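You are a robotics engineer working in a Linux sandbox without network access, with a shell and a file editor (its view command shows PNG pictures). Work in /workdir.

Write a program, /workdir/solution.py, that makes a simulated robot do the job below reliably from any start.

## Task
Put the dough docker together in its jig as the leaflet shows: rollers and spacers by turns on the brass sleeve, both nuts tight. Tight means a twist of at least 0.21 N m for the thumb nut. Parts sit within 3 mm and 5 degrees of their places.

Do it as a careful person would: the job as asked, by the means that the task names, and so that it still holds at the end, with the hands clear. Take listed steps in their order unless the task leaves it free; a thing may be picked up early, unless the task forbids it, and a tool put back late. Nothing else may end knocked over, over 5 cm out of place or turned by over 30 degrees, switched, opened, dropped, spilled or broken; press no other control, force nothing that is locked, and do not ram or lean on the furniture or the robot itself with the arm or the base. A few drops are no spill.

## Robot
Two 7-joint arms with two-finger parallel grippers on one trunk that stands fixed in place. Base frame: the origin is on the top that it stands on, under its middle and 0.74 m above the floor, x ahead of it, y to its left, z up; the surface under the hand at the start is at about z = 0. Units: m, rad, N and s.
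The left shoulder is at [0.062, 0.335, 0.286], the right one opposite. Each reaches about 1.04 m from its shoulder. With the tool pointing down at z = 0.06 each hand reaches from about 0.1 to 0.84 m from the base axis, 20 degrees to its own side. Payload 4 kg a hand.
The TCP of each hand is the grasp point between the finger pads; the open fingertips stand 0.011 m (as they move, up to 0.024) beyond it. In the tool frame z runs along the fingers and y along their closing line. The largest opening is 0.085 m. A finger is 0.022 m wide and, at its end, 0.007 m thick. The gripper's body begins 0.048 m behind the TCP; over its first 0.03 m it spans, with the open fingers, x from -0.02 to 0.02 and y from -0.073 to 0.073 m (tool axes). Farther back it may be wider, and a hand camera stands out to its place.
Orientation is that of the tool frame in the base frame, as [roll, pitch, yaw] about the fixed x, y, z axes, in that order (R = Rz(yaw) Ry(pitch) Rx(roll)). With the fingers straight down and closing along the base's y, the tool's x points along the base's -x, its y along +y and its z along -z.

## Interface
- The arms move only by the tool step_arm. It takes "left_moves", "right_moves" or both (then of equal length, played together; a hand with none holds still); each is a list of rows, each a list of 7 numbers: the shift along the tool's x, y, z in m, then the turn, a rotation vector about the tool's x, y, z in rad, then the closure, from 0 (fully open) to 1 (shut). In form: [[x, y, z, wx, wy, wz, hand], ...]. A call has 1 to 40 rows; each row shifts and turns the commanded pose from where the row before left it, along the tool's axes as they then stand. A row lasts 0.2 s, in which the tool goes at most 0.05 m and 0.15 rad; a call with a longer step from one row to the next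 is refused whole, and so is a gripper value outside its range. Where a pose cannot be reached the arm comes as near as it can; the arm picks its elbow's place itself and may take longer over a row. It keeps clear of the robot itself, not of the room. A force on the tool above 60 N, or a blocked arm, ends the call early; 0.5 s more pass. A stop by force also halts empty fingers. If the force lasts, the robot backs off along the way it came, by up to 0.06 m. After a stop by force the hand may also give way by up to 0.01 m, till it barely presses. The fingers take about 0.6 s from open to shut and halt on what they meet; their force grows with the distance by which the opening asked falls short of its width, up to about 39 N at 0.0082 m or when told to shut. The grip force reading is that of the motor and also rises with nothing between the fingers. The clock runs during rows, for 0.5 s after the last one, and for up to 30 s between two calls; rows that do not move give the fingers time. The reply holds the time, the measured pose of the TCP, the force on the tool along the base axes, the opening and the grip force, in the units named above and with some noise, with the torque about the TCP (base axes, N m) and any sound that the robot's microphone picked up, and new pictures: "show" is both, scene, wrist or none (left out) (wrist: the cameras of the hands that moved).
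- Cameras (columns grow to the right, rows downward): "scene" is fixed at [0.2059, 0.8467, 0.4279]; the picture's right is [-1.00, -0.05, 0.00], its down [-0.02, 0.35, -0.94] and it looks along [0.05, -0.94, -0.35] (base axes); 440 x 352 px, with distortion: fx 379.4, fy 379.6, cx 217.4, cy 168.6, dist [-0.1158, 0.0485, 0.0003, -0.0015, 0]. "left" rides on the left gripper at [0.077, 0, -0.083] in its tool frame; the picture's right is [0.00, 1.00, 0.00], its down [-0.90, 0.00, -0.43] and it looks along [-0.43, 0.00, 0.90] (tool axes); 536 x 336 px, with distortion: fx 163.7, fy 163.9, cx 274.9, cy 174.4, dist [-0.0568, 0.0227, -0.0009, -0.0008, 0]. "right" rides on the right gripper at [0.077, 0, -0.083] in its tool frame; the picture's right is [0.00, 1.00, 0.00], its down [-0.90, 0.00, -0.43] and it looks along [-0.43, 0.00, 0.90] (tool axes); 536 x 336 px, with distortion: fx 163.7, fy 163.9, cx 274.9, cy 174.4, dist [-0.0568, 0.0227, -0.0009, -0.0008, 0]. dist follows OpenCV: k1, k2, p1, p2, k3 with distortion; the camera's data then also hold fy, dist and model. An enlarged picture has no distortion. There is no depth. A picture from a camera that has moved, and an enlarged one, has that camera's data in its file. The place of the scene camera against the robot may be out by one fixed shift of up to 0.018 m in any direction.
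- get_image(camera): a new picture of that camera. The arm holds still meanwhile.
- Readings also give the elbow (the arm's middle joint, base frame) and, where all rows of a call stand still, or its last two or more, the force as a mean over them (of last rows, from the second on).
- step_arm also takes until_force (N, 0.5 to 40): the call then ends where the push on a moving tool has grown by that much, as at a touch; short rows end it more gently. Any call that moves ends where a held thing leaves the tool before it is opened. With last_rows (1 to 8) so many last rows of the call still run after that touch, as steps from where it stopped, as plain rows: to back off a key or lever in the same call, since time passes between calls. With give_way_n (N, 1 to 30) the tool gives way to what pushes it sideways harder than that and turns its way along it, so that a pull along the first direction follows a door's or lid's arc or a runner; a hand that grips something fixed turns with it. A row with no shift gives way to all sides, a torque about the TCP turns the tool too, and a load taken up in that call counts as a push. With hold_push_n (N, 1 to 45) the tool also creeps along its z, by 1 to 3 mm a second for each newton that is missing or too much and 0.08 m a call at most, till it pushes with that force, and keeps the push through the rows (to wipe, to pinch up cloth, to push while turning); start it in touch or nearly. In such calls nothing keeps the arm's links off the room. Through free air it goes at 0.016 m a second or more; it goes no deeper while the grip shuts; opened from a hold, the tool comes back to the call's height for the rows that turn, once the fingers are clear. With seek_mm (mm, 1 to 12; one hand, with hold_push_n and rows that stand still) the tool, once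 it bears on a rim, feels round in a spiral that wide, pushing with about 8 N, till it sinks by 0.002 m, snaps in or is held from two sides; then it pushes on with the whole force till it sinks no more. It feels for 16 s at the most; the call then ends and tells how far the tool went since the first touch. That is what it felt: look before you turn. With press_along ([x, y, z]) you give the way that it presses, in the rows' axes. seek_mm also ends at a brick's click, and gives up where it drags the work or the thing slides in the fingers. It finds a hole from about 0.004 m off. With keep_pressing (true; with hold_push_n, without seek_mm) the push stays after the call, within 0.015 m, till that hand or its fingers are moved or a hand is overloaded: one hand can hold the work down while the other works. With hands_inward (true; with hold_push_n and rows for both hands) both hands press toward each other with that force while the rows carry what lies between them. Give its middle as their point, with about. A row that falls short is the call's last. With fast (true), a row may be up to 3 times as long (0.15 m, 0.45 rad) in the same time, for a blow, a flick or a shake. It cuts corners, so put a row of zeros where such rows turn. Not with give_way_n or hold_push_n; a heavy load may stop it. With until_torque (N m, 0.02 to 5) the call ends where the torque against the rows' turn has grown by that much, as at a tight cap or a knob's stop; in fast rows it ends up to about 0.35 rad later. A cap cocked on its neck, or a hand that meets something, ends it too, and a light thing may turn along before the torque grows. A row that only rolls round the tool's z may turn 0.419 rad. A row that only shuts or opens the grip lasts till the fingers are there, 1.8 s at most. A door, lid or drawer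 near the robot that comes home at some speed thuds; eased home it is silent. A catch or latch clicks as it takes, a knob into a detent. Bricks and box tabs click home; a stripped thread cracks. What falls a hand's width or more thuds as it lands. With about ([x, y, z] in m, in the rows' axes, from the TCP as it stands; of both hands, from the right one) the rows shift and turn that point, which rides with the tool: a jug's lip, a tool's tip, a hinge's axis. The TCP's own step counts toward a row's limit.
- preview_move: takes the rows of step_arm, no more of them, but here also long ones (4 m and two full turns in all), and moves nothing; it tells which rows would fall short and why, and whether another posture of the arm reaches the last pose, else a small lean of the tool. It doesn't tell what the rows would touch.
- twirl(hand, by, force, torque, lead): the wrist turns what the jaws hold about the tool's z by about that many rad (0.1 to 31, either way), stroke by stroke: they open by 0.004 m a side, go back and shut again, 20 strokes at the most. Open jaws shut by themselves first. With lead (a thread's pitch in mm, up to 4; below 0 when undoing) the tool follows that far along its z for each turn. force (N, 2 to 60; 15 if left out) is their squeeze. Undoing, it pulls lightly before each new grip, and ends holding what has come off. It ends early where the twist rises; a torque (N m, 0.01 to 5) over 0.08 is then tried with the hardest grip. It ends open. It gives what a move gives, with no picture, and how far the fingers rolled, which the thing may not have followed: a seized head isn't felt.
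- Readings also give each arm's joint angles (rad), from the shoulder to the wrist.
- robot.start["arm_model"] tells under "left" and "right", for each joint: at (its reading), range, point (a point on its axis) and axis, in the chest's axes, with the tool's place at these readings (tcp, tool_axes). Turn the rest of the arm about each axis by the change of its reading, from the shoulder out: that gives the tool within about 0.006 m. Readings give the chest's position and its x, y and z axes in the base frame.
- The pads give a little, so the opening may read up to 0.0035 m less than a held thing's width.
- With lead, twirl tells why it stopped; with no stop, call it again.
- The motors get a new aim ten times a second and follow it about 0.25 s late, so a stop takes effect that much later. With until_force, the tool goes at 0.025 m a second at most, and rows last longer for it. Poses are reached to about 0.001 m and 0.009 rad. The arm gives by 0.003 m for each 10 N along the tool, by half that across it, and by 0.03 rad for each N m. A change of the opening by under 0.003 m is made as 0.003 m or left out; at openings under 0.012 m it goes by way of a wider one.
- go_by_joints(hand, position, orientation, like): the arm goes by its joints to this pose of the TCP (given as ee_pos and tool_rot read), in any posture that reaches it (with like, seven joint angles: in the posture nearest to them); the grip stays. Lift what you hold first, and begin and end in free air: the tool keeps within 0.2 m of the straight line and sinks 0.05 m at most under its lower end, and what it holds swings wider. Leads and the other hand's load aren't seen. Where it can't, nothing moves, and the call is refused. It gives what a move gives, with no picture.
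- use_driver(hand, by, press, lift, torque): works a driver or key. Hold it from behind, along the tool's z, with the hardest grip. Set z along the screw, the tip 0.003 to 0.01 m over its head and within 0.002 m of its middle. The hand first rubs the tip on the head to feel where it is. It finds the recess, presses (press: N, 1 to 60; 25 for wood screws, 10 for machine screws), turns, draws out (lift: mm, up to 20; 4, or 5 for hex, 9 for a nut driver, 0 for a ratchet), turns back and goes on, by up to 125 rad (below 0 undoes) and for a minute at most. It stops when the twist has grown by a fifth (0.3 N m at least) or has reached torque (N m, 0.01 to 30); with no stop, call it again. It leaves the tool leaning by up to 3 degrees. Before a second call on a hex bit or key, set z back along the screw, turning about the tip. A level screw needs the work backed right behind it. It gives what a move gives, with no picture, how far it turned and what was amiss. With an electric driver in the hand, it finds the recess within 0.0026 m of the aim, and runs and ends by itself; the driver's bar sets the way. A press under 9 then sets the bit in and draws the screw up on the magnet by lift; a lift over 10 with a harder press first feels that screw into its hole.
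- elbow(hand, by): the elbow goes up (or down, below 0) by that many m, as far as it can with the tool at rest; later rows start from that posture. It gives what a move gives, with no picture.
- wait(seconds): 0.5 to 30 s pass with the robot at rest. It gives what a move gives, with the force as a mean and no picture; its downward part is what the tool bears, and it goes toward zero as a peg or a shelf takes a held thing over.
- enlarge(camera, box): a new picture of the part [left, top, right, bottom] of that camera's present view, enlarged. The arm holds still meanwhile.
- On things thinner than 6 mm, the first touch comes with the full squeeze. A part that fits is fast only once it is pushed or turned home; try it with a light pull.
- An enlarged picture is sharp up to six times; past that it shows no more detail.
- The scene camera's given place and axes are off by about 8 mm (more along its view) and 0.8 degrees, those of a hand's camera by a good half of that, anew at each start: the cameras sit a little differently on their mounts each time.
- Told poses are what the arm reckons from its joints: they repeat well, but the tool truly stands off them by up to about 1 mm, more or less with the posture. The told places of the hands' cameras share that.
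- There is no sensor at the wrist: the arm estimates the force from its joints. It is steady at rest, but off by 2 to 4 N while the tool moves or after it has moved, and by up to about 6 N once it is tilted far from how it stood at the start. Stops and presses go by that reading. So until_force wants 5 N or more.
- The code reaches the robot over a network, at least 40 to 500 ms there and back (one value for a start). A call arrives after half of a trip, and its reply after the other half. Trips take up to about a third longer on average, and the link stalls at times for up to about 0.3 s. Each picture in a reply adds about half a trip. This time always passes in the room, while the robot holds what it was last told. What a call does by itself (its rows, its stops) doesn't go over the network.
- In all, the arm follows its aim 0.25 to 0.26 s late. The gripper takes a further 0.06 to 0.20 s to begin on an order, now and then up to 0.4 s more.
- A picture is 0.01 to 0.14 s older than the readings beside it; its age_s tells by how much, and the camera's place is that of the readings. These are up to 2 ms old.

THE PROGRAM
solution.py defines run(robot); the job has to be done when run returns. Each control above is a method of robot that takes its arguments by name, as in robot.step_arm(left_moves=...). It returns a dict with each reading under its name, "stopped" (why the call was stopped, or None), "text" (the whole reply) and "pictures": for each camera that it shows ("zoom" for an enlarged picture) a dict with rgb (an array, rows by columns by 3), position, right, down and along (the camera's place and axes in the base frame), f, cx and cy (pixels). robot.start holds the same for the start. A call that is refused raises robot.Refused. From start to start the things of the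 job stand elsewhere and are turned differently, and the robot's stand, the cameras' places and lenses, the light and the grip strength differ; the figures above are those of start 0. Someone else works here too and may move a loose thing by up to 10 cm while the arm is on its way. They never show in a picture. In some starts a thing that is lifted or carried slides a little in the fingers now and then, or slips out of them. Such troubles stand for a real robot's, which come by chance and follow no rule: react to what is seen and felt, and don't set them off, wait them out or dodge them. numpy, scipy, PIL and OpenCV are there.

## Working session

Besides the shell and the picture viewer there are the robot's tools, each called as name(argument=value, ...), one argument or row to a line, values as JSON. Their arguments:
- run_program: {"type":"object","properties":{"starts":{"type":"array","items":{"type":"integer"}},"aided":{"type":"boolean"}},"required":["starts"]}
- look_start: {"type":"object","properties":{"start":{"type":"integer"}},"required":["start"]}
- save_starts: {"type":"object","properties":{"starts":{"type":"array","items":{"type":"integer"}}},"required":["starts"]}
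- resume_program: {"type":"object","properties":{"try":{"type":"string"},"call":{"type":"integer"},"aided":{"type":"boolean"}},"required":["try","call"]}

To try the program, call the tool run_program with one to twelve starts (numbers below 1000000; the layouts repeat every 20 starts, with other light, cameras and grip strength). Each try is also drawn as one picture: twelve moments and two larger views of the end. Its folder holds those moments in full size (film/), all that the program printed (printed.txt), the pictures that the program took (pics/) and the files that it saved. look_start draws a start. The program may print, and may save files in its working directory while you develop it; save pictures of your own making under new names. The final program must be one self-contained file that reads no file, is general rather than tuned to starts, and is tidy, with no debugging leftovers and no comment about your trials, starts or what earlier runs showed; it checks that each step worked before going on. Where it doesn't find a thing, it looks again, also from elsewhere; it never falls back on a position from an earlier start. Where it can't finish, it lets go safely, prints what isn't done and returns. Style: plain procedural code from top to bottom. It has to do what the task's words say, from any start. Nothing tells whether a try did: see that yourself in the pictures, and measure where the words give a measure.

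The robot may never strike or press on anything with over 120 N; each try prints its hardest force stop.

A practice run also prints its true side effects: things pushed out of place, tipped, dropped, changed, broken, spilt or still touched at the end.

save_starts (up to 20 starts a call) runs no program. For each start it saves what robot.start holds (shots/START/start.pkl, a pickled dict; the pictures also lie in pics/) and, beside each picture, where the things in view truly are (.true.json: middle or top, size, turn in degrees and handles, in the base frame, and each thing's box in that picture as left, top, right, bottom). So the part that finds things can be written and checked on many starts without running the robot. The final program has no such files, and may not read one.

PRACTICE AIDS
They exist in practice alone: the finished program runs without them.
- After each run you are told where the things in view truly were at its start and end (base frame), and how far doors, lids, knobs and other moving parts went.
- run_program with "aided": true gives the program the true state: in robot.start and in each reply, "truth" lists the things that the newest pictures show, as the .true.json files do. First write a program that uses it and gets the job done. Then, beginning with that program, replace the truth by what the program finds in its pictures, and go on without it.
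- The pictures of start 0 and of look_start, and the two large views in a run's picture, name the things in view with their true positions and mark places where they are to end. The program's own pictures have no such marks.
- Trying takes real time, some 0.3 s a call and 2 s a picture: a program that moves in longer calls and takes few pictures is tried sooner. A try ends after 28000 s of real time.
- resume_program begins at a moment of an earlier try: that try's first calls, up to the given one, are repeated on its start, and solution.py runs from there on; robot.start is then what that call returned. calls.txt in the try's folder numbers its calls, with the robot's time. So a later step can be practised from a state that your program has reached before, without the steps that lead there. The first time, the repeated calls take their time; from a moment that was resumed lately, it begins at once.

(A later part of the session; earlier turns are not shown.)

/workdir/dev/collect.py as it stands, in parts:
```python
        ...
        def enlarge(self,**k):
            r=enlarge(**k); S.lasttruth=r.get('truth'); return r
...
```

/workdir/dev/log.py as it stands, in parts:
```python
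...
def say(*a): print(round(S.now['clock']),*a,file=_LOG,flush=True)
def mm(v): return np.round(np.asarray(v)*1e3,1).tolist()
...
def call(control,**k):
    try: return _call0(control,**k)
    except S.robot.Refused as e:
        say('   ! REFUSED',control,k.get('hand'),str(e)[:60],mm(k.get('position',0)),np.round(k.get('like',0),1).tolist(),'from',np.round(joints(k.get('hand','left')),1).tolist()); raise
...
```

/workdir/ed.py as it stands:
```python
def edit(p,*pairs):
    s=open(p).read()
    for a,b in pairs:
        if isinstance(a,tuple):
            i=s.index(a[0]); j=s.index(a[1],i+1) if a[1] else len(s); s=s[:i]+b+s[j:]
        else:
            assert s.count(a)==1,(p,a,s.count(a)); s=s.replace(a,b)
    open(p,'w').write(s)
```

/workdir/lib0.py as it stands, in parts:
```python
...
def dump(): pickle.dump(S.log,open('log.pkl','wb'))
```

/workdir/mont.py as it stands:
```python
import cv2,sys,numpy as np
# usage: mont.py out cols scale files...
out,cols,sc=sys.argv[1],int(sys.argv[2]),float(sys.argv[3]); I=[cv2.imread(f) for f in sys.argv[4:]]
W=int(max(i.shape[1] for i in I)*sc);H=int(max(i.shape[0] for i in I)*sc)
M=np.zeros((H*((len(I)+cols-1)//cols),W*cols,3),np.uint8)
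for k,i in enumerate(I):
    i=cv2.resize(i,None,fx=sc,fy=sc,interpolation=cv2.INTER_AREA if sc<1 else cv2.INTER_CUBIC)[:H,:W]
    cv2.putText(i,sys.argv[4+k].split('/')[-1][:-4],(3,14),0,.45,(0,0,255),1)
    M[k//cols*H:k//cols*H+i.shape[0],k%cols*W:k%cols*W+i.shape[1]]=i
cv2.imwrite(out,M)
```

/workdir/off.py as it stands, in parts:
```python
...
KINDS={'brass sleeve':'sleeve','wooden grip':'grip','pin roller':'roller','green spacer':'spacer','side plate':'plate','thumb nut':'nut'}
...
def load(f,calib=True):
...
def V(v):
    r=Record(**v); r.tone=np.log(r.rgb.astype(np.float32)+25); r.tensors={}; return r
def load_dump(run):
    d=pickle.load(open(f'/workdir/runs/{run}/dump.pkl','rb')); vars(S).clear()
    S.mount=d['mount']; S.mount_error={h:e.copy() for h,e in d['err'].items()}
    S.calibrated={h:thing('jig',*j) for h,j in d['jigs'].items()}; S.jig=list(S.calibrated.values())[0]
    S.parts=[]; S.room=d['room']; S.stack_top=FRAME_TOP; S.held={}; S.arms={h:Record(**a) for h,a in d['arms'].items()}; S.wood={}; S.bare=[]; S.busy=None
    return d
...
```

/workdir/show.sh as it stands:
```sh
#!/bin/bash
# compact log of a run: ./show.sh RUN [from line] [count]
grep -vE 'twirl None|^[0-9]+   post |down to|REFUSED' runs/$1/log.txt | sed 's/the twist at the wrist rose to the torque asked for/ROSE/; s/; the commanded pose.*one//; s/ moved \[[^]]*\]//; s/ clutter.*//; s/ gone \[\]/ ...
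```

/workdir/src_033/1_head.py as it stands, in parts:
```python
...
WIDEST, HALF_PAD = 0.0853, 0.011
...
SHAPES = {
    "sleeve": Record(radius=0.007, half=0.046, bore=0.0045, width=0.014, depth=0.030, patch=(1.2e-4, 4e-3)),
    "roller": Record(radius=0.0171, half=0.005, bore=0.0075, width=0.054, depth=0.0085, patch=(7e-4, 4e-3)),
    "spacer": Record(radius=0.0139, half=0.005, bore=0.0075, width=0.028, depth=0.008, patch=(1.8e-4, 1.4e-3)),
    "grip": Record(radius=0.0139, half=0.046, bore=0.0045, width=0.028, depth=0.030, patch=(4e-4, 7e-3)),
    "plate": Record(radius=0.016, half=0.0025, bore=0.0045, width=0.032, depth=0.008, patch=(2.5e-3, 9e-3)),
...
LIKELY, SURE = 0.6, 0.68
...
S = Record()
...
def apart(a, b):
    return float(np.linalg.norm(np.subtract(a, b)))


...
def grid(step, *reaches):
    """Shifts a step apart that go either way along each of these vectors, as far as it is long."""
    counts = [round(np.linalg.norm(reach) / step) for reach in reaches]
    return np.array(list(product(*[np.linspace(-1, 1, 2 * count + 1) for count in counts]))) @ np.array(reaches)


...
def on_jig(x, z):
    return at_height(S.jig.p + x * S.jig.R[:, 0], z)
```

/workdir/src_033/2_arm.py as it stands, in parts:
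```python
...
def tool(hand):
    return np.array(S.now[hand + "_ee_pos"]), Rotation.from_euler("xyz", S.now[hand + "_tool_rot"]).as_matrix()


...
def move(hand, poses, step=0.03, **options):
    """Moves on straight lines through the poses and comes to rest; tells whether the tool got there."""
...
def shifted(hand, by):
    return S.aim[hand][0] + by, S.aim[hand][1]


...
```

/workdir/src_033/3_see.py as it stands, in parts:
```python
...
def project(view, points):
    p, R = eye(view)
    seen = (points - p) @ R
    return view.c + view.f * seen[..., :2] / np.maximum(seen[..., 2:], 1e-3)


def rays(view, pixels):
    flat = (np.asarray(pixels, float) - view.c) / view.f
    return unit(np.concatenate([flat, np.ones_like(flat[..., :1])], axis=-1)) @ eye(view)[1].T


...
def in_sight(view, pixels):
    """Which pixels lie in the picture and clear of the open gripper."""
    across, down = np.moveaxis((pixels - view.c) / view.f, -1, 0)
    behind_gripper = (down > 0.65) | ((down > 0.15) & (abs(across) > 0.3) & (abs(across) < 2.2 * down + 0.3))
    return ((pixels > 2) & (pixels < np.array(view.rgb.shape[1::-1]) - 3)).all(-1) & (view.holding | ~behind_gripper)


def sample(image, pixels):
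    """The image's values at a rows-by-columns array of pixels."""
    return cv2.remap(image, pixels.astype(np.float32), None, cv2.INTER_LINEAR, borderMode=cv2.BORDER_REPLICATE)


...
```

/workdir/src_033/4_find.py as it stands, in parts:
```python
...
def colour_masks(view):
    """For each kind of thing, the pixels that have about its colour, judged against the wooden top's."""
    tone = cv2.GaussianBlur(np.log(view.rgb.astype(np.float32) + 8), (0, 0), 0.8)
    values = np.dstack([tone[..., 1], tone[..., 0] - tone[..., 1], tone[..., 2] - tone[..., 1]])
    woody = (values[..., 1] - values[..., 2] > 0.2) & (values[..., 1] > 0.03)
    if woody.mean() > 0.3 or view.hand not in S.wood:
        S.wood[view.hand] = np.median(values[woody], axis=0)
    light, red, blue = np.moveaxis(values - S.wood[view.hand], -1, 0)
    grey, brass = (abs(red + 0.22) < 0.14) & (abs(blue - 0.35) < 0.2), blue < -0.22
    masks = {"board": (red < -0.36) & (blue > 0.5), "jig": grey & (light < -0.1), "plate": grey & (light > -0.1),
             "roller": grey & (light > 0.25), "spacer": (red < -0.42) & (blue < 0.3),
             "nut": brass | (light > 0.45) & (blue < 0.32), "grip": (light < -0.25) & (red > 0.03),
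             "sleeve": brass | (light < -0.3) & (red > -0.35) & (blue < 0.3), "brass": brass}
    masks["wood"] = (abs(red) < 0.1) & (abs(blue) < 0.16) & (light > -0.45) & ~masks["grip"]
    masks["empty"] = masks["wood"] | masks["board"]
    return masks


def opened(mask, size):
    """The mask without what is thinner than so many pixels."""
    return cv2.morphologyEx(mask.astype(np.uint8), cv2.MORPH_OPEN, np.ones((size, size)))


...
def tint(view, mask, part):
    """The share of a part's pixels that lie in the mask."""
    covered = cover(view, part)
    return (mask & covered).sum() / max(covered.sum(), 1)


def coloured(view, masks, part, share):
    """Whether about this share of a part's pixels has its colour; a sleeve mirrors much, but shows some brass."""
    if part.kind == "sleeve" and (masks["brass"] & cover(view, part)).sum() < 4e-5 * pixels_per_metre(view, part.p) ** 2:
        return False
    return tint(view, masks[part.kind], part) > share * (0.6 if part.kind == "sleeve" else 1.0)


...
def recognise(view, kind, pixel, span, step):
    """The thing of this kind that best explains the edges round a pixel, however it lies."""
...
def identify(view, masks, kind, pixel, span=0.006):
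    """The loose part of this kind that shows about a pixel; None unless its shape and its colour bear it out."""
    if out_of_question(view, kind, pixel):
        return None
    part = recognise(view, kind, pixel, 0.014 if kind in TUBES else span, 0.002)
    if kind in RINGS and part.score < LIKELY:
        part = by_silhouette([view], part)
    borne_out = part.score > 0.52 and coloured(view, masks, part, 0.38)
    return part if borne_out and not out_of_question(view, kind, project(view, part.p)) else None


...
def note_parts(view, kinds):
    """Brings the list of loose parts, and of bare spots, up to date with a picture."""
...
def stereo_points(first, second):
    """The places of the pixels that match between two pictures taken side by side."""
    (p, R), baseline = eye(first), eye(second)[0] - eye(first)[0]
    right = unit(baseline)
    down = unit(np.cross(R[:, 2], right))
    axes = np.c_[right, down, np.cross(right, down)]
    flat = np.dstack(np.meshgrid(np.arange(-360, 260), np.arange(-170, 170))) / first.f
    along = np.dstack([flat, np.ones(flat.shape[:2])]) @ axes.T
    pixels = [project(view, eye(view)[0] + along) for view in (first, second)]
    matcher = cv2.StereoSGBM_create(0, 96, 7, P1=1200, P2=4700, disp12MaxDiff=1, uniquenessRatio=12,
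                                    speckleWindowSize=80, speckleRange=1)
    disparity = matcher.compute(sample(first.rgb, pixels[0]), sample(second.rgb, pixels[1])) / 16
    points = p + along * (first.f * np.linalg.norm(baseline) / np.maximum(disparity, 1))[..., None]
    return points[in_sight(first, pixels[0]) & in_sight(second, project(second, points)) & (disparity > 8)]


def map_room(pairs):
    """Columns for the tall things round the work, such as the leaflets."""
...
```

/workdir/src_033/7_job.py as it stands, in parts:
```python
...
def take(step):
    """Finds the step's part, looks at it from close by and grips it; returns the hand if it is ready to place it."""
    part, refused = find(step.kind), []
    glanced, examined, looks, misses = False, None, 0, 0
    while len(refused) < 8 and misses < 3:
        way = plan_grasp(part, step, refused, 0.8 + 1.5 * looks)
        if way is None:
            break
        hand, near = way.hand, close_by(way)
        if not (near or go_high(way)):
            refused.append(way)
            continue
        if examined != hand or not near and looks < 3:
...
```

View /workdir/a.png

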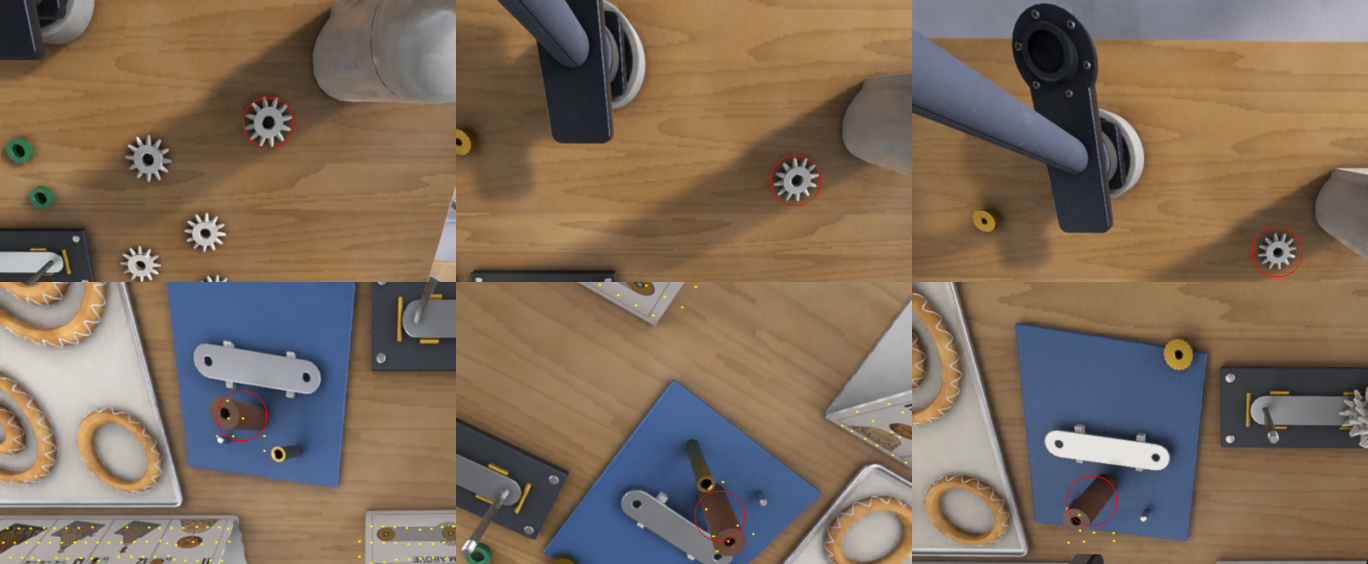

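```bash
cd /workdir; cat > reg.py <<'E'
# offline regression: survey tiles of all runs against the layouts' truth
from off import *
import json,re
def truth(layout):
    T=[]
    for s in (layout,layout+20):
        for f in glob.glob(f'shots/{s}/**/*.true.json',recursive=True):
            j=json.load(open(f)); j=j if isinstance(j,list) else next(v for v in j.values() if isinstance(v,list))
            for t in j:
                k=KINDS.get(t['name']); p=np.array(t.get('centre') or t.get('middle'))
                if k and not any(o[0]==k and apart(o[1],p)<0.01 for o in T): T.append((k,p))
    return T
def runs(): return [r.split('/')[1] for r in sorted(glob.glob('runs/022*')+glob.glob('runs/03*')) if os.path.exists(r+'/state_00.pkl')]
def prepare(run):
    d=load_dump(run); S.parts=[]; map_room([[V(v) for v in p] for p in d['pairs']]); return d,truth(int(run.split('start')[1])%20)
if __name__=='__main__':
    for run in runs()[int(sys.argv[1])::2]:
        d,T=prepare(run); n0=len(d['room'])
        close=[(k,round(np.hypot(*(S.room[:,:2]-p[:2]).T).min()*1e3)) for k,p in T if np.hypot(*(S.room[:,:2]-p[:2]).T).min()<0.04]
        for t in d['tiles'][:d['ntiles']]: note_parts(V(t),SHAPES)
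        miss=[f"{k}{np.round(p[:2]*1e3).astype(int).tolist()}" for k,p in T if not any(o.kind==k and apart(o.p[:2],p[:2])<0.02 for o in S.parts)]
        extra=[f"{o.kind}{np.round(o.p*1e3).astype(int).tolist()}:{o.score:.2f}" for o in S.parts if not any(o.kind==k and apart(o.p[:2],p[:2])<0.02 for k,p in T)]
        print(run[:3],run[9:],len(T),'room',n0,len(S.room),close or '','MISS '+' '.join(miss) if miss else '','EXTRA '+' '.join(extra) if extra else '',flush=True)
E
cat > _e.py <<'E'
from ed import edit
edit('src/4_find.py',
 ('"roller": grey & (light > 0.25)','"roller": grey & (light > 0.0)'),
 ('''    return points[in_sight(first, pixels[0]) & in_sight(second, project(second, points)) & (disparity > 8)]''',
  '''    masks = colour_masks(first)
    of_parts = sample(cv2.dilate(opened(masks["grip"] | masks["brass"], 3), np.ones((7, 7))), pixels[0]) > 0
    return points[in_sight(first, pixels[0]) & in_sight(second, project(second, points)) & (disparity > 8) & ~of_parts]'''),
 ('"""The places of the pixels that match between two pictures taken side by side."""','"""The places of the pixels that match between two pictures taken side by side, but for standing parts."""'),
 ('part.score > 0.52 and coloured(view, masks, part, 0.38)','part.score > 0.52 and coloured(view, masks, part, 0.38 if part.score < SURE else 0.2)'))
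E
python3 _e.py; (timeout 570 python3 reg.py 0 > _o1.txt 2>&1 & timeout 570 python3 reg.py 1 > _o2.txt 2>&1; wait); cat _o1.txt _o2.txt | sort | cut -c1-220
```

```text
022 61 14 room 435 425   
022 63 14 room 515 505   
022 64 14 room 525 516  MISS roller[101, -44] 
022 65 14 room 494 485   
022 66 14 room 507 499   
022 67 14 room 436 428   
022 70 14 room 515 502  MISS grip[601, -169] 
022 73 14 room 462 452  MISS grip[250, -496] 
022 74 14 room 530 525   
022 76 14 room 522 486   EXTRA nut[227, -507, 15]:0.60
022 77 14 room 534 527  MISS roller[205, 364] 
030 80 14 room 528 501   
030 82 14 room 545 530   EXTRA grip[358, -184, 21]:0.74
031 81 14 room 542 524   
031 83 14 room 508 504  MISS plate[341, -302] 
031 86 14 room 569 557   
032 100 14 room 556 548   
032 108 14 room 388 307   EXTRA nut[644, -365, 17]:0.60
032 109 14 room 516 499   
032 111 14 room 537 514   
033 120 14 room 554 545   
033 121 14 room 548 537  MISS plate[389, -355] 
033 122 14 room 566 554   
033 124 14 room 415 405  MISS roller[101, -44] 
033 125 14 room 512 496   
033 128 14 room 537 518   
033 129 14 room 541 532   EXTRA nut[494, -598, 9]:0.60
033 131 14 room 541 530   
033 132 14 room 551 536   EXTRA nut[92, -349, 18]:0.60
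033 135 14 room 563 538   
033 138 13 room 577 565   
033 139 12 room 555 549   EXTRA nut[134, -367, 11]:0.87 nut[51, -197, 11]:0.81
```

```bash
cd /workdir && python3 - <<'E'
from ed import edit
edit('src/4_find.py',('0.38 if part.score < SURE else 0.2','0.3 if kind == "roller" else 0.38'))
E
cat > _a.py <<'E'
from reg import *
st={}
for run in runs()[int(sys.argv[1])::2]:
    d=load_dump(run); T=truth(int(run.split('start')[1])%20)
    for ti,t in enumerate(d['tiles'][:d['ntiles']]):
        v=V(t); m=colour_masks(v)
        for k,p in T:
            u=project(v,p); ring=project(v,p+grid(1,X*1e-9)[:1]+np.array([[.04,0,0],[-.04,0,0],[0,.04,0],[0,-.04,0]])*(1.8 if k in('plate','grip','sleeve') else 1))
            if not in_sight(v,ring).all() or rays(v,u)[2]>-0.6: continue
            s=recognise(v,k,u,0.012,0.002)
            if s.score<0.6 or apart(s.p[:2],p[:2])>0.012: st.setdefault(k,[]).append((np.nan,s.score,run[9:],ti)); continue
            st.setdefault(k,[]).append((tint(v,m[k],s),s.score,run[9:],ti))
pickle.dump(st,open(f'_st{sys.argv[1]}.pkl','wb'))
E
(python3 _a.py 0 & python3 _a.py 1; wait); python3 - <<'E'
import pickle,numpy as np
a,b=[pickle.load(open(f'/workdir/_st{k}.pkl','rb')) for k in (0,1)]
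for k in a:
    L=a[k]+b[k]; ok=[l for l in L if l[0]==l[0]]
    print(k,len(L),'low score',[(round(l[1],2),l[2],l[3]) for l in L if l[0]!=l[0]][:8]); print('    tint',[(round(float(l[0]),2),l[2],l[3]) for l in sorted(ok)[:7]],'median',round(np.median([l[0] for l in ok]),2))
E
```

```text
spacer 194 low score []
    tint [(0.65, '121', 1), (0.65, '121', 2), (0.67, '121', 1), (0.67, '82', 2), (0.68, '82', 2), (0.69, '121', 2), (0.69, '131', 2)] median 0.76
nut 84 low score [(0.27, '77', 5), (0.24, '77', 5)]
    tint [(0.63, '82', 2), (0.64, '100', 5), (0.64, '121', 5), (0.68, '120', 5), (0.7, '67', 0), (0.7, '111', 5), (0.7, '83', 5)] median 0.91
sleeve 29 low score []
    tint [(0.27, '76', 1), (0.27, '109', 4), (0.28, '66', 1), (0.28, '139', 4), (0.28, '128', 4), (0.28, '120', 4), (0.28, '64', 1)] median 0.35
grip 34 low score [(0.52, '66', 0), (0.55, '66', 3), (0.55, '86', 2)]
    tint [(0.41, '63', 5), (0.45, '124', 3), (0.45, '139', 2), (0.48, '80', 3), (0.54, '65', 5), (0.55, '122', 2), (0.55, '77', 2)] median 0.68
roller 239 low score [(0.24, '77', 1)]
    tint [(0.5, '76', 5), (0.51, '120', 1), (0.55, '124', 5), (0.55, '100', 1), (0.56, '100', 1), (0.57, '111', 1), (0.57, '120', 1)] median 0.64
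plate 5 low score []
    tint [(0.92, '139', 4), (0.93, '128', 4), (0.94, '109', 4), (0.96, '135', 4), (0.96, '74', 1)] median 0.94
```

```bash
cd /workdir && python3 - <<'E'
from ed import edit
edit('src/4_find.py',('0.3 if kind == "roller" else 0.38','0.38 if part.score < 0.78 else 0.15'))
E
grep -A22 'STEP 9' runs/033_start139/log.txt | cut -c1-200; grep -A14 'STEP 13' runs/033_start129/log.txt | cut -c1-200;  grep -A9 'STEP 12' runs/033_start124/log.txt | cut -c1-200; awk '$2>590 && $2<632' runs/033_start139/calls.txt | cut -c1-150
```

```text
577 STEP 9 roller at 577.1
593   plan roller [105.2, 200.6, 8.5] right refused 1
597   plan roller [105.2, 200.6, 8.5] right refused 2
601   plan roller [105.2, 200.6, 8.5] right refused 3
607   plan roller [105.2, 200.6, 8.5] right refused 4
610   plan roller [105.2, 200.6, 8.5] right refused 5
613   plan roller [105.2, 200.6, 8.5] right refused 6
620 examine right roller True [107.3, 202.3, 5.0] moved [2.1, 1.7, -3.5] tilt 0 0.85 clutter 0
620   plan roller [107.3, 202.3, 5.0] right refused 6
631   grasp True lean 0 cost 0.6 w 0.0548 29.8
636   in hand [0.4, -0.6, -0.0] [0.0, 0.0, -0.1] stay/slid 0.82 0.82 w 0.0548
636   post [0.2, -0.4] [0.86]
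642     down to 96.6 off [-0.1, 0.0] skew [-0.6, 0.2, -1.2]
646   on post roller -1.9 0.75
646 STEP 10 grip at 646.5
665 examine right grip True [228.5, -195.7, 46.0] moved [0.2, -1.3, -0.2] tilt 0 0.79 clutter 229
677   grasp True lean 10 cost 1.1 w 0.0279 29.9
682   in hand [0.2, -0.4, 0.0] [-0.5, -0.1, -0.5] stay/slid 0.85 0.85 w 0.0279
682   post [0.4, 0.2] [0.56]
691     down to 17.1 off [0.0, -0.2] skew [-0.7, 0.1, -1.3]
703   on post grip 0.7 0.78
703 STEP 11 plate at 703.4
718 examine right plate True [358.6, -341.7, 20.5] moved [0.3, -0.4, -0.3] tilt 0 0.89 clutter 675
967 STEP 13 nut at 967.2
970    ! REFUSED go_by_joints right it found no way there; nothing moved [139.2, -393.3, 330.0] [1.2, 0.2, 1.7, 2.0, 0.1, 1.8, -2.6] from [1.1, 0.2, 0.5, 1.6, -0.1, 1.4, -0.6]
974    ! REFUSED go_by_joints right it found no way there; nothing moved [139.2, -393.3, 330.0] [1.2, 0.2, 1.7, 2.0, 0.1, 1.8, -2.6] from [1.0, 0.1, 0.9, 1.6, 0.1, 1.8, -1.7]
977    ! REFUSED go_by_joints right it found no way there; nothing moved [139.2, -393.3, 330.0] [1.2, 0.2, 1.7, 2.0, 0.1, 1.8, -2.6] from [1.1, 0.0, 1.2, 1.8, 0.2, 1.9, -2.3]
977   plan nut [131.9, -393.3, 12.3] right refused 1
977    ! REFUSED go_by_joints right it found no way there; nothing moved [130.1, -400.3, 330.0] [-0.1, 0.5, 1.9, 2.1, -0.2, 1.9, -2.8] from [1.1, 0.0, 1.2, 1.8, 0.2, 1.9, -2.3]
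977    ! REFUSED go_by_joints right it found no way there; nothing moved [132.3, -398.4, 380.0] [0.5, 0.3, 1.5, 1.9, -0.0, 1.9, -2.5] from [1.1, 0.0, 1.2, 1.8, 0.2, 1.9, -2.3]
980    ! REFUSED go_by_joints right it found no way there; nothing moved [132.3, -398.4, 380.0] [0.5, 0.3, 1.5, 1.9, -0.0, 1.9, -2.5] from [0.9, 0.0, 1.3, 1.8, 0.1, 2.0, -2.5]
980   plan nut [131.9, -393.3, 12.3] right refused 2
998   plan nut [131.8, -392.5, 10.9] right refused 2
1005 examine right nut True [131.7, -392.8, 9.0] moved [-0.1, -0.3, -1.9] tilt 0 0.8 clutter 53
1005   plan nut [131.7, -392.8, 9.0] right refused 2
1016   grasp True lean 40 cost 3.31 w 0.0296 31.4
1021   in hand [0.0, -0.2, -0.0] [-0.0, -0.0, -0.0] stay/slid 0.73 0.73 w 0.0296
1021   post [-0.2, -0.2] [0.76]
674 STEP 12 nut at 674.2
686   noted new [] gone [('nut', [362.5, 277.1, 14.0])]
686   TAKE FAILED nut
717 examine right nut True [508.5, 145.8, 9.0] moved [0.7, 0.2, -3.1] tilt 0 0.83 clutter 2
727   grasp True lean 0 cost 0.08 w 0.0295 42.6
732   in hand [0.0, -0.2, -0.0] [0.0, -0.3, 0.0] stay/slid 0.61 0.62 w 0.0295
732   post [0.5, -0.4] [0.65]
736     down to 121.8 off [0.3, -0.4] skew [0.3, 0.2, -1.0]
740   on post nut 7.4 0.69
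804    ! twirl None [] [208.6, 81.5, 147.1] 12.008
341 593.1 s go_by_joints
342 593.3 s enlarge
343 594.4 s preview_move
344 597.0 s go_by_joints
345 597.2 s preview_move
346 601.2 s go_by_joints
347 601.5 s preview_move
348 607.1 s go_by_joints
349 607.4 s preview_move
350 609.9 s go_by_joints
351 610.2 s preview_move
352 612.7 s go_by_joints
353 613.0 s preview_move
354 615.5 s go_by_joints
355 615.8 s preview_move
356 618.5 s step_arm
357 618.8 s enlarge
358 620.3 s step_arm
359 620.6 s enlarge
360 621.3 s preview_move
361 622.9 s step_arm
362 624.5 s step_arm
363 625.8 s step_arm
364 627.6 s step_arm
365 629.4 s step_arm
366 631.4 s step_arm
367 631.6 s preview_move
```

```bash
cd /workdir && grep -il crack runs/*/log.txt; python3 - <<'E'
from ed import edit
edit('src/7_job.py',('len(refused) < 8 and misses < 3','len(refused) < 14 and misses < 3'))
E
cat > dev/middrop.py <<'E'
# practice only: some rollers and spacers are dropped between the posts, the last four parts near their post
_RNG=np.random.default_rng(); _DR=dict(left=0)
_mh0=measure_in_hand
def measure_in_hand(hand):
    if _DR['left']>0 and tool(hand)[0][2]>0.12 and apart(tool(hand)[0][:2],S.jig.p[:2])<0.13:
        _DR['left']-=1; kind=S.held[hand].kind
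        to=(on_jig(-0.008,0.165)+np.r_[_RNG.normal(0,0.007,2),0],S.aim[hand][1]) if kind in('roller','spacer') else shifted(hand,np.r_[_RNG.normal(0,0.02,2),0.02])
        move(hand,[shifted(hand,0.02*Z),to])
        call('step_arm',**{hand+'_moves':[[0]*6+[max(0.0,0.85-SHAPES[kind].width/WIDEST)]]*4}); say('  DROPPED',kind,mm(S.jig.R.T@(tool(hand)[0]-S.jig.p))); raise Slipped
    return _mh0(hand)
_po=put_on
def put_on(step):
    _DR['left']=int(S.count in (3,4,8,9,11,12,13))
    return _po(step)
E
./build.sh dev/log.py dev/middrop.py
```

```text
1747 lines
```

run_program(
  starts=[140,155,146],
)

```text
start 140: the program ran to its end; ended at 1496 s after 768 calls; force stops 0; side effects: none; picture: runs/034_start140/film.png
truly, at the start (base frame, m): brass sleeve middle [0.407, -0.313, 0.054], turned -96.0 degrees; wooden grip middle [0.487, -0.227, 0.046], turned 138.0 degrees; pin roller middle [0.172, 0.091, 0.005], turned -35.0 degrees; pin roller middle [0.27, 0.159, 0.005], turned -155.0 degrees; pin roller middle [0.318, 0.065, 0.005], turned 177.0 degrees; pin roller middle [0.363, 0.171, 0.005], turned 142.0 degrees; green spacer middle [0.221, -0.053, 0.005], turned 51.0 degrees; green spacer middle [0.062, -0.094, 0.005], turned 161.0 degrees; green spacer middle [0.162, -0.067, 0.005], turned 113.0 degrees; green spacer middle [0.204, -0.188, 0.005], turned -131.0 degrees; side plate middle [0.323, -0.35, 0.021], turned -96.0 degrees; thumb nut middle [0.084, -0.176, 0.007], turned -98.0 degrees; thumb nut middle [0.235, -0.316, 0.015], turned -161.0 degrees; docker leaflet middle [0.546, 0.205, 0.133], turned -98.0 degrees; ring cake leaflet middle [0.623, -0.62, 0.133], turned -90.0 degrees; almond ring middle [0.445, -0.542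, 0.011], turned -90.0 degrees
truly, at the end (base frame, m): brass sleeve middle [0.31, -0.055, 0.063], turned -92.0 degrees; wooden grip middle [0.309, -0.165, 0.063], turned 164.0 degrees; pin roller middle [0.311, -0.055, 0.101], turned -31.0 degrees; pin roller middle [0.31, -0.054, 0.042], turned -103.0 degrees; pin roller middle [0.311, -0.054, 0.062], turned 119.0 degrees; pin roller middle [0.31, -0.055, 0.022], turned 178.0 degrees; pin roller middle [0.311, -0.055, 0.081], turned 134.0 degrees; green spacer middle [0.31, -0.054, 0.032], turned 53.0 degrees; green spacer middle [0.311, -0.055, 0.071], turned 135.0 degrees; green spacer middle [0.31, -0.055, 0.052], turned -91.0 degrees; side plate middle [0.31, -0.11, 0.111], turned -91.0 degrees; thumb nut middle [0.311, -0.055, 0.121], turned -68.0 degrees; thumb nut middle [0.308, -0.11, 0.121], turned -134.0 degrees; ring cake leaflet middle [0.623, -0.62, 0.133], turned -90.0 degrees; almond ring middle [0.445, -0.542, 0.011], turned -90.0 degrees; almond ring middle [0.415, -0.69, 0.011], turned -90.0 degrees
Stopped: no loose nut that can be taken is to be seen. Not done: nut.

start 155: the program ran to its end; ended at 1568 s after 710 calls; force stops 0; side effects: none; picture: runs/034_start155/film.png
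truly, at the start (base frame, m): brass sleeve middle [0.711, 0.092, 0.054], turned -8.0 degrees; wooden grip middle [0.758, 0.055, 0.054], turned 132.0 degrees; pin roller middle [0.179, -0.097, 0.005], turned 100.0 degrees; pin roller middle [0.325, -0.109, 0.005], turned -57.0 degrees; pin roller middle [0.165, 0.073, 0.005], turned 79.0 degrees; pin roller middle [0.329, 0.005, 0.005], turned -23.0 degrees; pin roller middle [0.275, 0.1, 0.005], turned 66.0 degrees; green spacer middle [0.399, -0.216, 0.005], turned -154.0 degrees; green spacer middle [0.572, -0.234, 0.005], turned -111.0 degrees; green spacer middle [0.458, -0.116, 0.005], turned -5.0 degrees; green spacer middle [0.566, -0.137, 0.005], turned -40.0 degrees; side plate middle [0.744, 0.006, 0.021], turned -8.0 degrees; thumb nut middle [0.657, -0.097, 0.015], turned 116.0 degrees; thumb nut middle [0.793, -0.213, 0.007], turned 9.0 degrees; docker leaflet middle [0.412, 0.265, 0.133], turned 1.0 degrees; docker frame middle [0.51, -0.04, 0.069], turned 0.0 degrees
truly, at the end (base frame, m): brass sleeve middle [0.455, -0.039, 0.063], turned -43.0 degrees; wooden grip middle [0.758, 0.055, 0.054], turned 132.0 degrees; pin roller middle [0.454, -0.039, 0.062], turned 150.0 degrees; pin roller middle [0.504, -0.049, 0.022], turned -44.0 degrees; pin roller middle [0.454, -0.039, 0.082], turned 45.0 degrees; pin roller middle [0.456, -0.039, 0.022], turned 4.0 degrees; pin roller middle [0.455, -0.039, 0.042], turned 46.0 degrees; green spacer middle [0.455, -0.04, 0.072], turned -131.0 degrees; green spacer middle [0.454, -0.039, 0.052], turned -66.0 degrees; green spacer middle [0.455, -0.039, 0.032], turned 11.0 degrees; green spacer middle [0.455, -0.039, 0.092], turned 171.0 degrees; side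 plate middle [0.744, 0.006, 0.021], turned -8.0 degrees; thumb nut middle [0.657, -0.098, 0.015], turned 116.0 degrees; thumb nut middle [0.793, -0.213, 0.007], turned 9.0 degrees; docker leaflet middle [0.412, 0.265, 0.133], turned 1.0 degrees; blue parts board middle [0.744, 0.006, 0.015], turned -8.0 degrees
Stopped: no loose roller that can be taken is to be seen. Not done: roller, grip, plate, nut, nut.

start 146: the program ran to its end; ended at 2839 s after 1014 calls; force stops 0; side effects: none; picture: runs/034_start146/film.png
truly, at the start (base frame, m): brass sleeve middle [0.461, -0.276, 0.054], turned -82.0 degrees; wooden grip middle [0.225, -0.206, 0.013], turned 11.0 degrees; pin roller middle [0.211, 0.053, 0.005], turned -40.0 degrees; pin roller middle [0.317, 0.227, 0.005], turned -167.0 degrees; pin roller middle [0.318, 0.072, 0.005], turned -179.0 degrees; pin roller middle [0.422, 0.14, 0.005], turned 160.0 degrees; green spacer middle [0.246, -0.063, 0.005], turned -135.0 degrees; green spacer middle [0.216, -0.129, 0.005], turned 24.0 degrees; green spacer middle [0.169, -0.209, 0.005], turned -65.0 degrees; side plate middle [0.388, -0.332, 0.021], turned -82.0 degrees; thumb nut middle [0.171, -0.269, 0.007], turned -76.0 degrees; thumb nut middle [0.216, -0.351, 0.007], turned 5.0 degrees; docker leaflet middle [0.613, 0.072, 0.133], turned -86.0 degrees; almond ring middle [0.495, -0.542, 0.011], turned -90.0 degrees; docker frame middle [0.36, -0.11, 0.069], turned -90.0 degrees; blue parts board middle [0.388, -0.332, 0.015], turned -82.0 degrees
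truly, at the end (base frame, m): brass sleeve middle [0.359, -0.055, 0.063], turned -68.0 degrees; wooden grip middle [0.361, -0.166, 0.063], turned -90.0 degrees; pin roller middle [0.36, -0.055, 0.081], turned 135.0 degrees; pin roller middle [0.359, -0.055, 0.062], turned 151.0 degrees; pin roller middle [0.36, -0.056, 0.101], turned -120.0 degrees; pin roller middle [0.359, -0.055, 0.022], turned 150.0 degrees; pin roller middle [0.36, -0.055, 0.042], turned 166.0 degrees; green spacer middle [0.359, -0.055, 0.032], turned -131.0 degrees; green spacer middle [0.36, -0.056, 0.071], turned 147.0 degrees; green spacer middle [0.36, -0.056, 0.091], turned 5.0 degrees; green spacer middle [0.36, -0.056, 0.052], turned -56.0 degrees; side plate middle [0.424, -0.141, 0.003], turned -90.0 degrees; thumb nut middle [0.171, -0.269, 0.007], turned -76.0 degrees; thumb nut middle [0.216, -0.351, 0.007], turned 5.0 degrees; docker leaflet middle [0.613, 0.072, 0.133], turned -86.0 degrees; chocolate star topper middle [0.265, -0.725, 0.039], turned -90.0 degrees
Stopped: no loose plate that can be taken is to be seen. Not done: plate, nut, nut.
```

```bash
cd /workdir; for s in 140 155 146; do echo "== $s"; grep -E 'DROP|SLIP|FAILED|False|SET|STEP|SEEK|NOT|PRESS|!|plan' runs/034_start$s/log.txt | grep -vE "heard: thud|REFUSED|twirl" | sed 's/; the commanded pose.*one//; s/ moved \[[^]]*\]//; s/ clutter.*//; s/  */ /g; s/ at [0-9.]*$//; s/\.[0-9]\([],]\)/\1/g' | cut -c1-70 | tr '\n' '|' | sed 's/|[0-9]* STEP/\nSTEP/g' | grep '|' | cut -c1-600; echo; done; ./show.sh 034_start146 1 500 150 | grep -A16 'DROPPED plate'
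```

```text
== 140
STEP 3 roller|293 DROPPED roller [-12, -7, 164]
STEP 4 spacer|404 DROPPED spacer [-8, 7, 165]
STEP 8 spacer|634 DROPPED spacer [-16, 5, 165]|684 grasp False lean 0 cost 2.55 w 0.0853 0.1|684 plan spacer [267, -91, 17] left refused 1|688 plan spacer [267, -91, 17] left refused 1|698 grasp False lean 0 cost 2.62 w 0.0853 0.1|698 plan spacer [267, -91, 17] left refused 2|712 plan spacer [268, -91, 17] left refused 2
STEP 9 roller|752 plan roller [129, 237, 6] right refused 1|760 plan roller [129, 237, 6] right refused 2|769 plan roller [129, 236, 5] right refused 2|788 DROPPED roller [-10, 1, 164]
STEP 11 plate|925 DROPPED plate [-7, 46, 185]
STEP 12 nut|1048 DROPPED nut [-0, 2, 192]
STEP 13 nut|

== 155
STEP 3 roller|285 DROPPED roller [6, 9, 164]|337 grasp False lean 0 cost 1.22 w 0.0851 0.1|337 plan roller [502, -49, 22] right refused 1|356 plan roller [502, -49, 22] right refused 1|365 grasp False lean 0 cost 1.23 w 0.0851 0.1|365 plan roller [502, -49, 22] None refused 2|365 TAKE FAILED roller
STEP 4 spacer|441 DROPPED spacer [-6, -3, 164]
STEP 8 spacer|656 DROPPED spacer [-1, 7, 164]
STEP 9 roller|733 grasp False lean 0 cost 1.19 w 0.0851 0.1|733 plan roller [503, -48, 22] left refused 1|750 plan roller [503, -48, 22] left refused 1|759 grasp False lean 0 cost 1.18 w 0.0851 0.0|759 plan roller [503, -48, 22] None refused 2|759 TAKE FAILED roller|1037 ! move short [503, -48, 96] [503, -48, 99] [0, 0.84, -0.02, 1.28,|1039 grasp False lean 0 cost 1.18 w 0.0851 0.1|1039 plan roller [503, -48, 22] right refused 1|1056 plan roller [503, -48, 22] right refused 1|1064 grasp False lean 0 cost 1.18 w 0.0851 0.1|1064 plan roller [503, -48, 22] None refused 2|1064 TAKE FAILED roller|1

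== 146
STEP 3 roller|298 DROPPED roller [1, 16, 165]
STEP 4 spacer|400 grasp False lean 0 cost 2.01 w 0.0853 0.0|400 plan spacer [210, -129, 5] left refused 1|404 plan spacer [210, -129, 5] left refused 1|414 grasp False lean 0 cost 2.03 w 0.0853 0.1|414 plan spacer [210, -129, 5] left refused 2|419 plan spacer [210, -129, 5] left refused 2|429 grasp False lean 0 cost 1.92 w 0.0853 0.0|429 TAKE FAILED spacer|466 DROPPED spacer [-12, -3, 164]
STEP 7 roller|670 grasp False lean 0 cost 0.13 w 0.0853 0.1|670 plan roller [153, 156, 5] right refused 1|674 examine right roller False [148, 156, 5] tilt 0 0.04|674 TAKE FAILED roller
STEP 8 spacer|755 DROPPED spacer [-3, 4, 164]
STEP 9 roller|855 DROPPED roller [-12, -5, 165]
STEP 10 grip|982 ! step_arm stopped in row 4 (left hand): the held thing left the t|982 SLIPPED grip [213, -169, 64] 0.0|1022 SLIPPED grip [215, -168, 223] 0.0
STEP 11 plate|1130 DROPPED plate [-29, -53, 185]|1218 grasp False lean 10 cost 3.92 w 0.0853 0.1|1218 plan plate [423, -140, 2] left refused 1|1236 plan plate [423, -140, 2] left refused 1|1246 grasp False lean 10 cost 4.21 w 0.0853 0.0|1246 plan plate [423, -140, 2] right refused 2|1264 plan plate [424, -140, 2] right refused 2|1274 grasp False lean 10 cost 4.17 w 0.0853 0.1|1274 TAKE FAILED plate|1333 grasp False lean 10 cost 4.17 w 0.0853 0.1|1333 plan plate [424, -140, 2] right refused 1|1351 plan plate [425, -140, 2] right refused 1|1361 grasp False lean 10 cost 3.86 w 0.0853 0.0|1361 pla

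1130   DROPPED plate [-29.6, -53.8, 185.8]
1150   on post plate None 0.26
1165   noted new [('plate', [424.1, -140.3, 3.4], 0.94)]
1208 examine left plate True [423.9, -140.4, 2.5] tilt 0 0.93
1218   grasp False lean 10 cost 3.92 w 0.0853 0.1
1218   plan plate [423.9, -140.4, 2.5] left refused 1
1236 examine left plate True [423.9, -140.3, 2.5] tilt 0 0.94
1236   plan plate [423.9, -140.3, 2.5] left refused 1
1246   grasp False lean 10 cost 4.21 w 0.0853 0.0
1246   plan plate [423.9, -140.3, 2.5] right refused 2
1264 examine right plate True [424.5, -140.3, 2.5] tilt 0 0.94
1264   plan plate [424.5, -140.3, 2.5] right refused 2
1274   grasp False lean 10 cost 4.17 w 0.0853 0.1
1274   TAKE FAILED plate
1283   noted new [('plate', [425.6, -140.3, 3.0], 0.94)]
1323 examine right plate True [424.4, -140.2, 2.5] tilt 0 0.94
1333   grasp False lean 10 cost 4.17 w 0.0853 0.1
```

```bash
cd /workdir; ./show.sh 034_start146 1 500 130 | sed -n '/STEP 3/,/STEP 5/p' | head -32; ls runs/034_start146/o_03[5-9]*ex* runs/034_start140/o_06[6-9]*ex* runs/034_start155/o_03[2-6]*ex*
```

```text
267 STEP 3 roller at 267.0
280 examine left roller True [211.2, 53.1, 5.0] tilt 0 0.86
290   grasp True lean 0 cost 0.53 w 0.0548 21.4
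298    ! step_arm None ['heard: thud'] [343.9, -108.1, 165.1] 
298   DROPPED roller [1.7, 16.3, 165.0]
312   on post roller None 0.27
347 examine left roller True [422.0, 140.6, 5.0] tilt 0 0.86
357   grasp True lean 0 cost 0.14 w 0.0548 20.5
361   in hand [0.1, 0.0, 0.0] [0.0, -0.1, -0.1] stay/slid 0.78 0.78 w 0.0548
376   on post roller 1.1 0.58
376 STEP 4 spacer at 375.8
390 examine left spacer True [210.6, -129.2, 5.0] tilt 0 0.68
400   grasp False lean 0 cost 2.01 w 0.0853 0.0
400   plan spacer [210.6, -129.2, 5.0] left refused 1
404 examine left spacer True [210.8, -129.2, 5.0] tilt 0 0.7
404   plan spacer [210.8, -129.2, 5.0] left refused 1
414   grasp False lean 0 cost 2.03 w 0.0853 0.1
414   plan spacer [210.8, -129.2, 5.0] left refused 2
419 examine left spacer True [210.8, -129.4, 5.0] tilt 0 0.69
419   plan spacer [210.8, -129.4, 5.0] left refused 2
429   grasp False lean 0 cost 1.92 w 0.0853 0.0
429   TAKE FAILED spacer
436   noted new [('roller', [234.2, -122.6, 14.8], 0.79), ('spacer', [208.6, -125.6, 7.4], 0.69)]
448 examine left spacer True [169.2, -209.3, 5.0] tilt 0 0.93
458   grasp True lean 0 cost 0.18 w 0.0275 20.3
466    ! step_arm None ['heard: thud'] [363.9, -122.7, 164.8] 
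466   DROPPED spacer [-12.7, -3.5, 164.7]
483   on post spacer None 0.12
493   noted new [('spacer', [364.5, -122.8, 20.0], 0.82)]
509 examine left spacer True [364.4, -123.0, 22.0] tilt 0 0.89
520   grasp True lean 10 cost 1.64 w 0.0281 20.9
523   in hand [0.1, -0.1, 0.0] [0.0, -0.3, 0.0] stay/slid 0.82 0.82 w 0.0281
runs/034_start140/o_0674.7_ex.jpg
runs/034_start140/o_0688.0_ex.jpg
runs/034_start146/o_0389.7_ex.jpg
runs/034_start155/o_0328.2_ex.jpg
runs/034_start155/o_0356.2_ex.jpg
```

```bash
cd /workdir && python3 mont.py m.png 3 0.85 runs/034_start140/o_0674.7_ex.jpg runs/034_start146/o_0389.7_ex.jpg runs/034_start155/o_0328.2_ex.jpg runs/034_start155/o_0356.2_ex.jpg runs/034_start146/o_1207*ex.jpg runs/034_start140/o_106*on.jpg 2>&1 | tail -1; ls runs/034_start146/o_120* runs/034_start140/o_10[5-9]*
```

```text
runs/034_start140/o_1069.5_on.jpg
runs/034_start140/o_1092.6_ex.jpg
runs/034_start146/o_1207.9_ex.jpg
```

View /workdir/m.png

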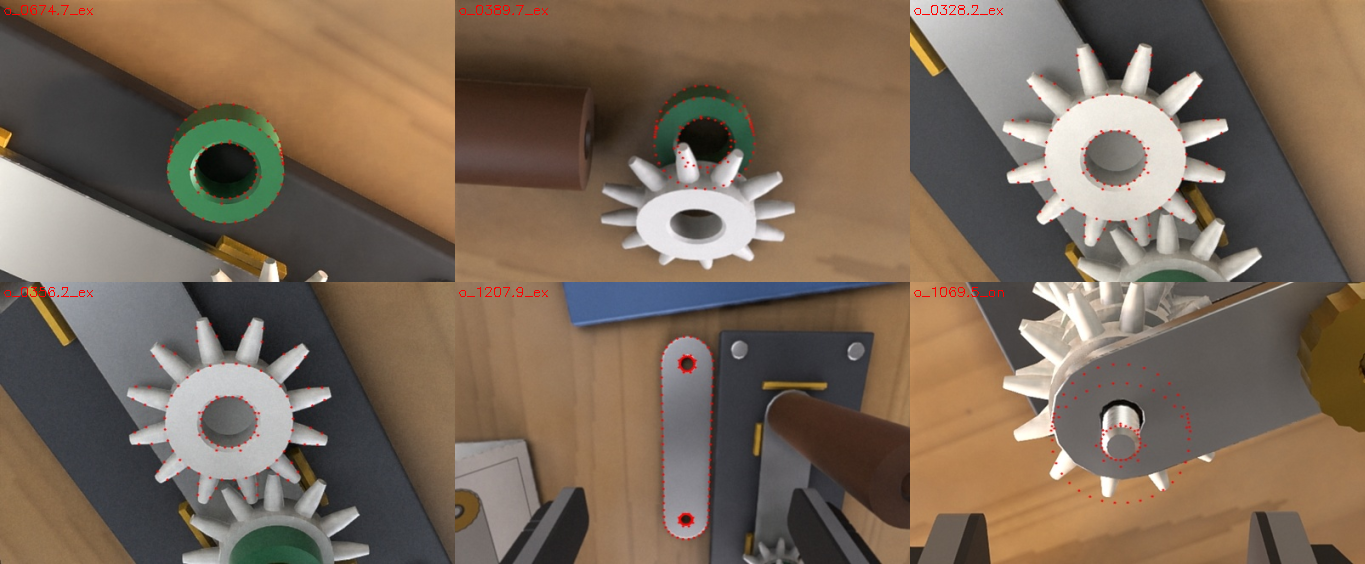

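```bash
cd /workdir && awk '$2>325 && $2<341' runs/034_start155/calls.txt; cat > solution.py <<'E'
import numpy as np
def run(robot):
    r=robot.start
    def show(r): print(np.round(np.array(r['right_ee_pos'])*1e3,1),np.round(r['right_tool_rot'],2),r['right_wrist_force'],r['right_moment'],r['right_gripper_width'],r.get('stopped'))
    show(r)
    c=1-r['right_gripper_width']/0.0853
    show(robot.wait(seconds=1))
    r=robot.step_arm(right_moves=[[0,0,0.004,0,0,0,c]]*2,until_force=15); show(r)
    show(robot.wait(seconds=1))
    robot.enlarge(camera='right',box=[0,0,536,336])
    s=robot.get_image(camera='scene')['pictures']['scene']
    d=np.array(r['right_ee_pos'])+[0,0,.06]-s['position']; u=s['cx']+s['f']*(d@s['right'])/(d@s['along']); v=s['cy']+s['f']*(d@s['down'])/(d@s['along'])
    robot.enlarge(camera='scene',box=[int(u-60),int(v-48),int(u+60),int(v+48)])
E
```

```text
209 326.7 s step_arm
210 326.8 s enlarge
211 328.2 s step_arm
212 328.2 s enlarge
213 328.7 s preview_move
214 329.8 s step_arm
215 331.4 s step_arm
216 332.6 s step_arm
217 334.2 s step_arm
218 335.4 s step_arm
219 336.8 s step_arm
220 339.2 s step_arm
```

resume_program(
  try="034_start155",
  call=217,
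)

```text
start 155: the program crashed; ended at 339 s after 6 calls; force stops 0; side effects: dk frame is still touched; picture: runs/035_start155/film.png
truly, at the start (base frame, m): brass sleeve middle [0.711, 0.092, 0.054], turned -8.0 degrees; wooden grip middle [0.758, 0.055, 0.054], turned 132.0 degrees; pin roller middle [0.179, -0.097, 0.005], turned 100.0 degrees; pin roller middle [0.325, -0.109, 0.005], turned -57.0 degrees; pin roller middle [0.165, 0.073, 0.005], turned 79.0 degrees; pin roller middle [0.329, 0.005, 0.005], turned -23.0 degrees; pin roller middle [0.275, 0.1, 0.005], turned 66.0 degrees; green spacer middle [0.399, -0.216, 0.005], turned -154.0 degrees; green spacer middle [0.572, -0.234, 0.005], turned -111.0 degrees; green spacer middle [0.458, -0.116, 0.005], turned -5.0 degrees; green spacer middle [0.566, -0.137, 0.005], turned -40.0 degrees; side plate middle [0.744, 0.006, 0.021], turned -8.0 degrees; thumb nut middle [0.657, -0.097, 0.015], turned 116.0 degrees; thumb nut middle [0.793, -0.213, 0.007], turned 9.0 degrees; docker leaflet middle [0.412, 0.265, 0.133], turned 1.0 degrees; docker frame middle [0.51, -0.04, 0.069], turned 0.0 degrees
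truly, at the end (base frame, m): brass sleeve middle [0.455, -0.039, 0.063], turned -43.0 degrees; wooden grip middle [0.758, 0.055, 0.054], turned 132.0 degrees; pin roller middle [0.179, -0.097, 0.005], turned 100.0 degrees; pin roller middle [0.502, -0.049, 0.022], turned -45.0 degrees; pin roller middle [0.165, 0.073, 0.005], turned 79.0 degrees; pin roller middle [0.456, -0.039, 0.022], turned 4.0 degrees; pin roller middle [0.275, 0.1, 0.005], turned 66.0 degrees; green spacer middle [0.399, -0.216, 0.005], turned -154.0 degrees; green spacer middle [0.572, -0.234, 0.005], turned -111.0 degrees; green spacer middle [0.455, -0.039, 0.032], turned 11.0 degrees; green spacer middle [0.566, -0.137, 0.005], turned -40.0 degrees; side plate middle [0.744, 0.006, 0.021], turned -8.0 degrees; thumb nut middle [0.657, -0.098, 0.015], turned 116.0 degrees; thumb nut middle [0.793, -0.213, 0.007], turned 9.0 degrees; docker frame middle [0.51, -0.04, 0.069], turned 0.0 degrees; blue parts board middle [0.744, 0.006, 0.015], turned -8.0 degrees
[ 207.3 -658.5  420. ] [-3.14  0.    0.16] [1.8, 0.6, 1.1] [-0.13, 0.33, -0.03] 0.0851 stopped in row 2 (left hand): the force on the tool changed by as much as was asked; the commanded pose now lies on the row's line, as far along as the tool got
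[ 207.3 -658.5  420. ] [-3.14  0.    0.16] [1.8, 0.5, 1.2] [-0.11, 0.33, -0.04] 0.0851 None
[ 207.2 -658.7  412.1] [-3.14  0.    0.16] [0.8, 1.6, 1.9] [-0.22, 0.16, 0.05] 0.0851 None
[ 207.2 -658.7  412.3] [-3.14  0.    0.16] [0.9, 1.5, 2.0] [-0.21, 0.17, 0.05] 0.0851 None
Traceback (most recent call last):
  File "solution.py", line 13, in run
    robot.enlarge(camera='scene',box=[int(u-60),int(v-48),int(u+60),int(v+48)])
    ~~~~~~~~~~~~~^^^^^^^^^^^^^^^^^^^^^^^^^^^^^^^^^^^^^^^^^^^^^^^^^^^^^^^^^^^^^^
Refused: -181 is not a number from 0 to 440
```

```bash
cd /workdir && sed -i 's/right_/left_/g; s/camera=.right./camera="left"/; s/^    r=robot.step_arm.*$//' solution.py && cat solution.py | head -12
```

```text
import numpy as np
def run(robot):
    r=robot.start
    def show(r): print(np.round(np.array(r['left_ee_pos'])*1e3,1),np.round(r['left_tool_rot'],2),r['left_wrist_force'],r['left_moment'],r['left_gripper_width'],r.get('stopped'))
    show(r)
    c=1-r['left_gripper_width']/0.0853
    show(robot.wait(seconds=1))

    show(robot.wait(seconds=1))
    robot.enlarge(camera="left",box=[0,0,536,336])
    s=robot.get_image(camera='scene')['pictures']['scene']
    d=np.array(r['left_ee_pos'])+[0,0,.06]-s['position']; u=s['cx']+s['f']*(d@s['right'])/(d@s['along']); v=s['cy']+s['f']*(d@s['down'])/(d@s['along'])
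```

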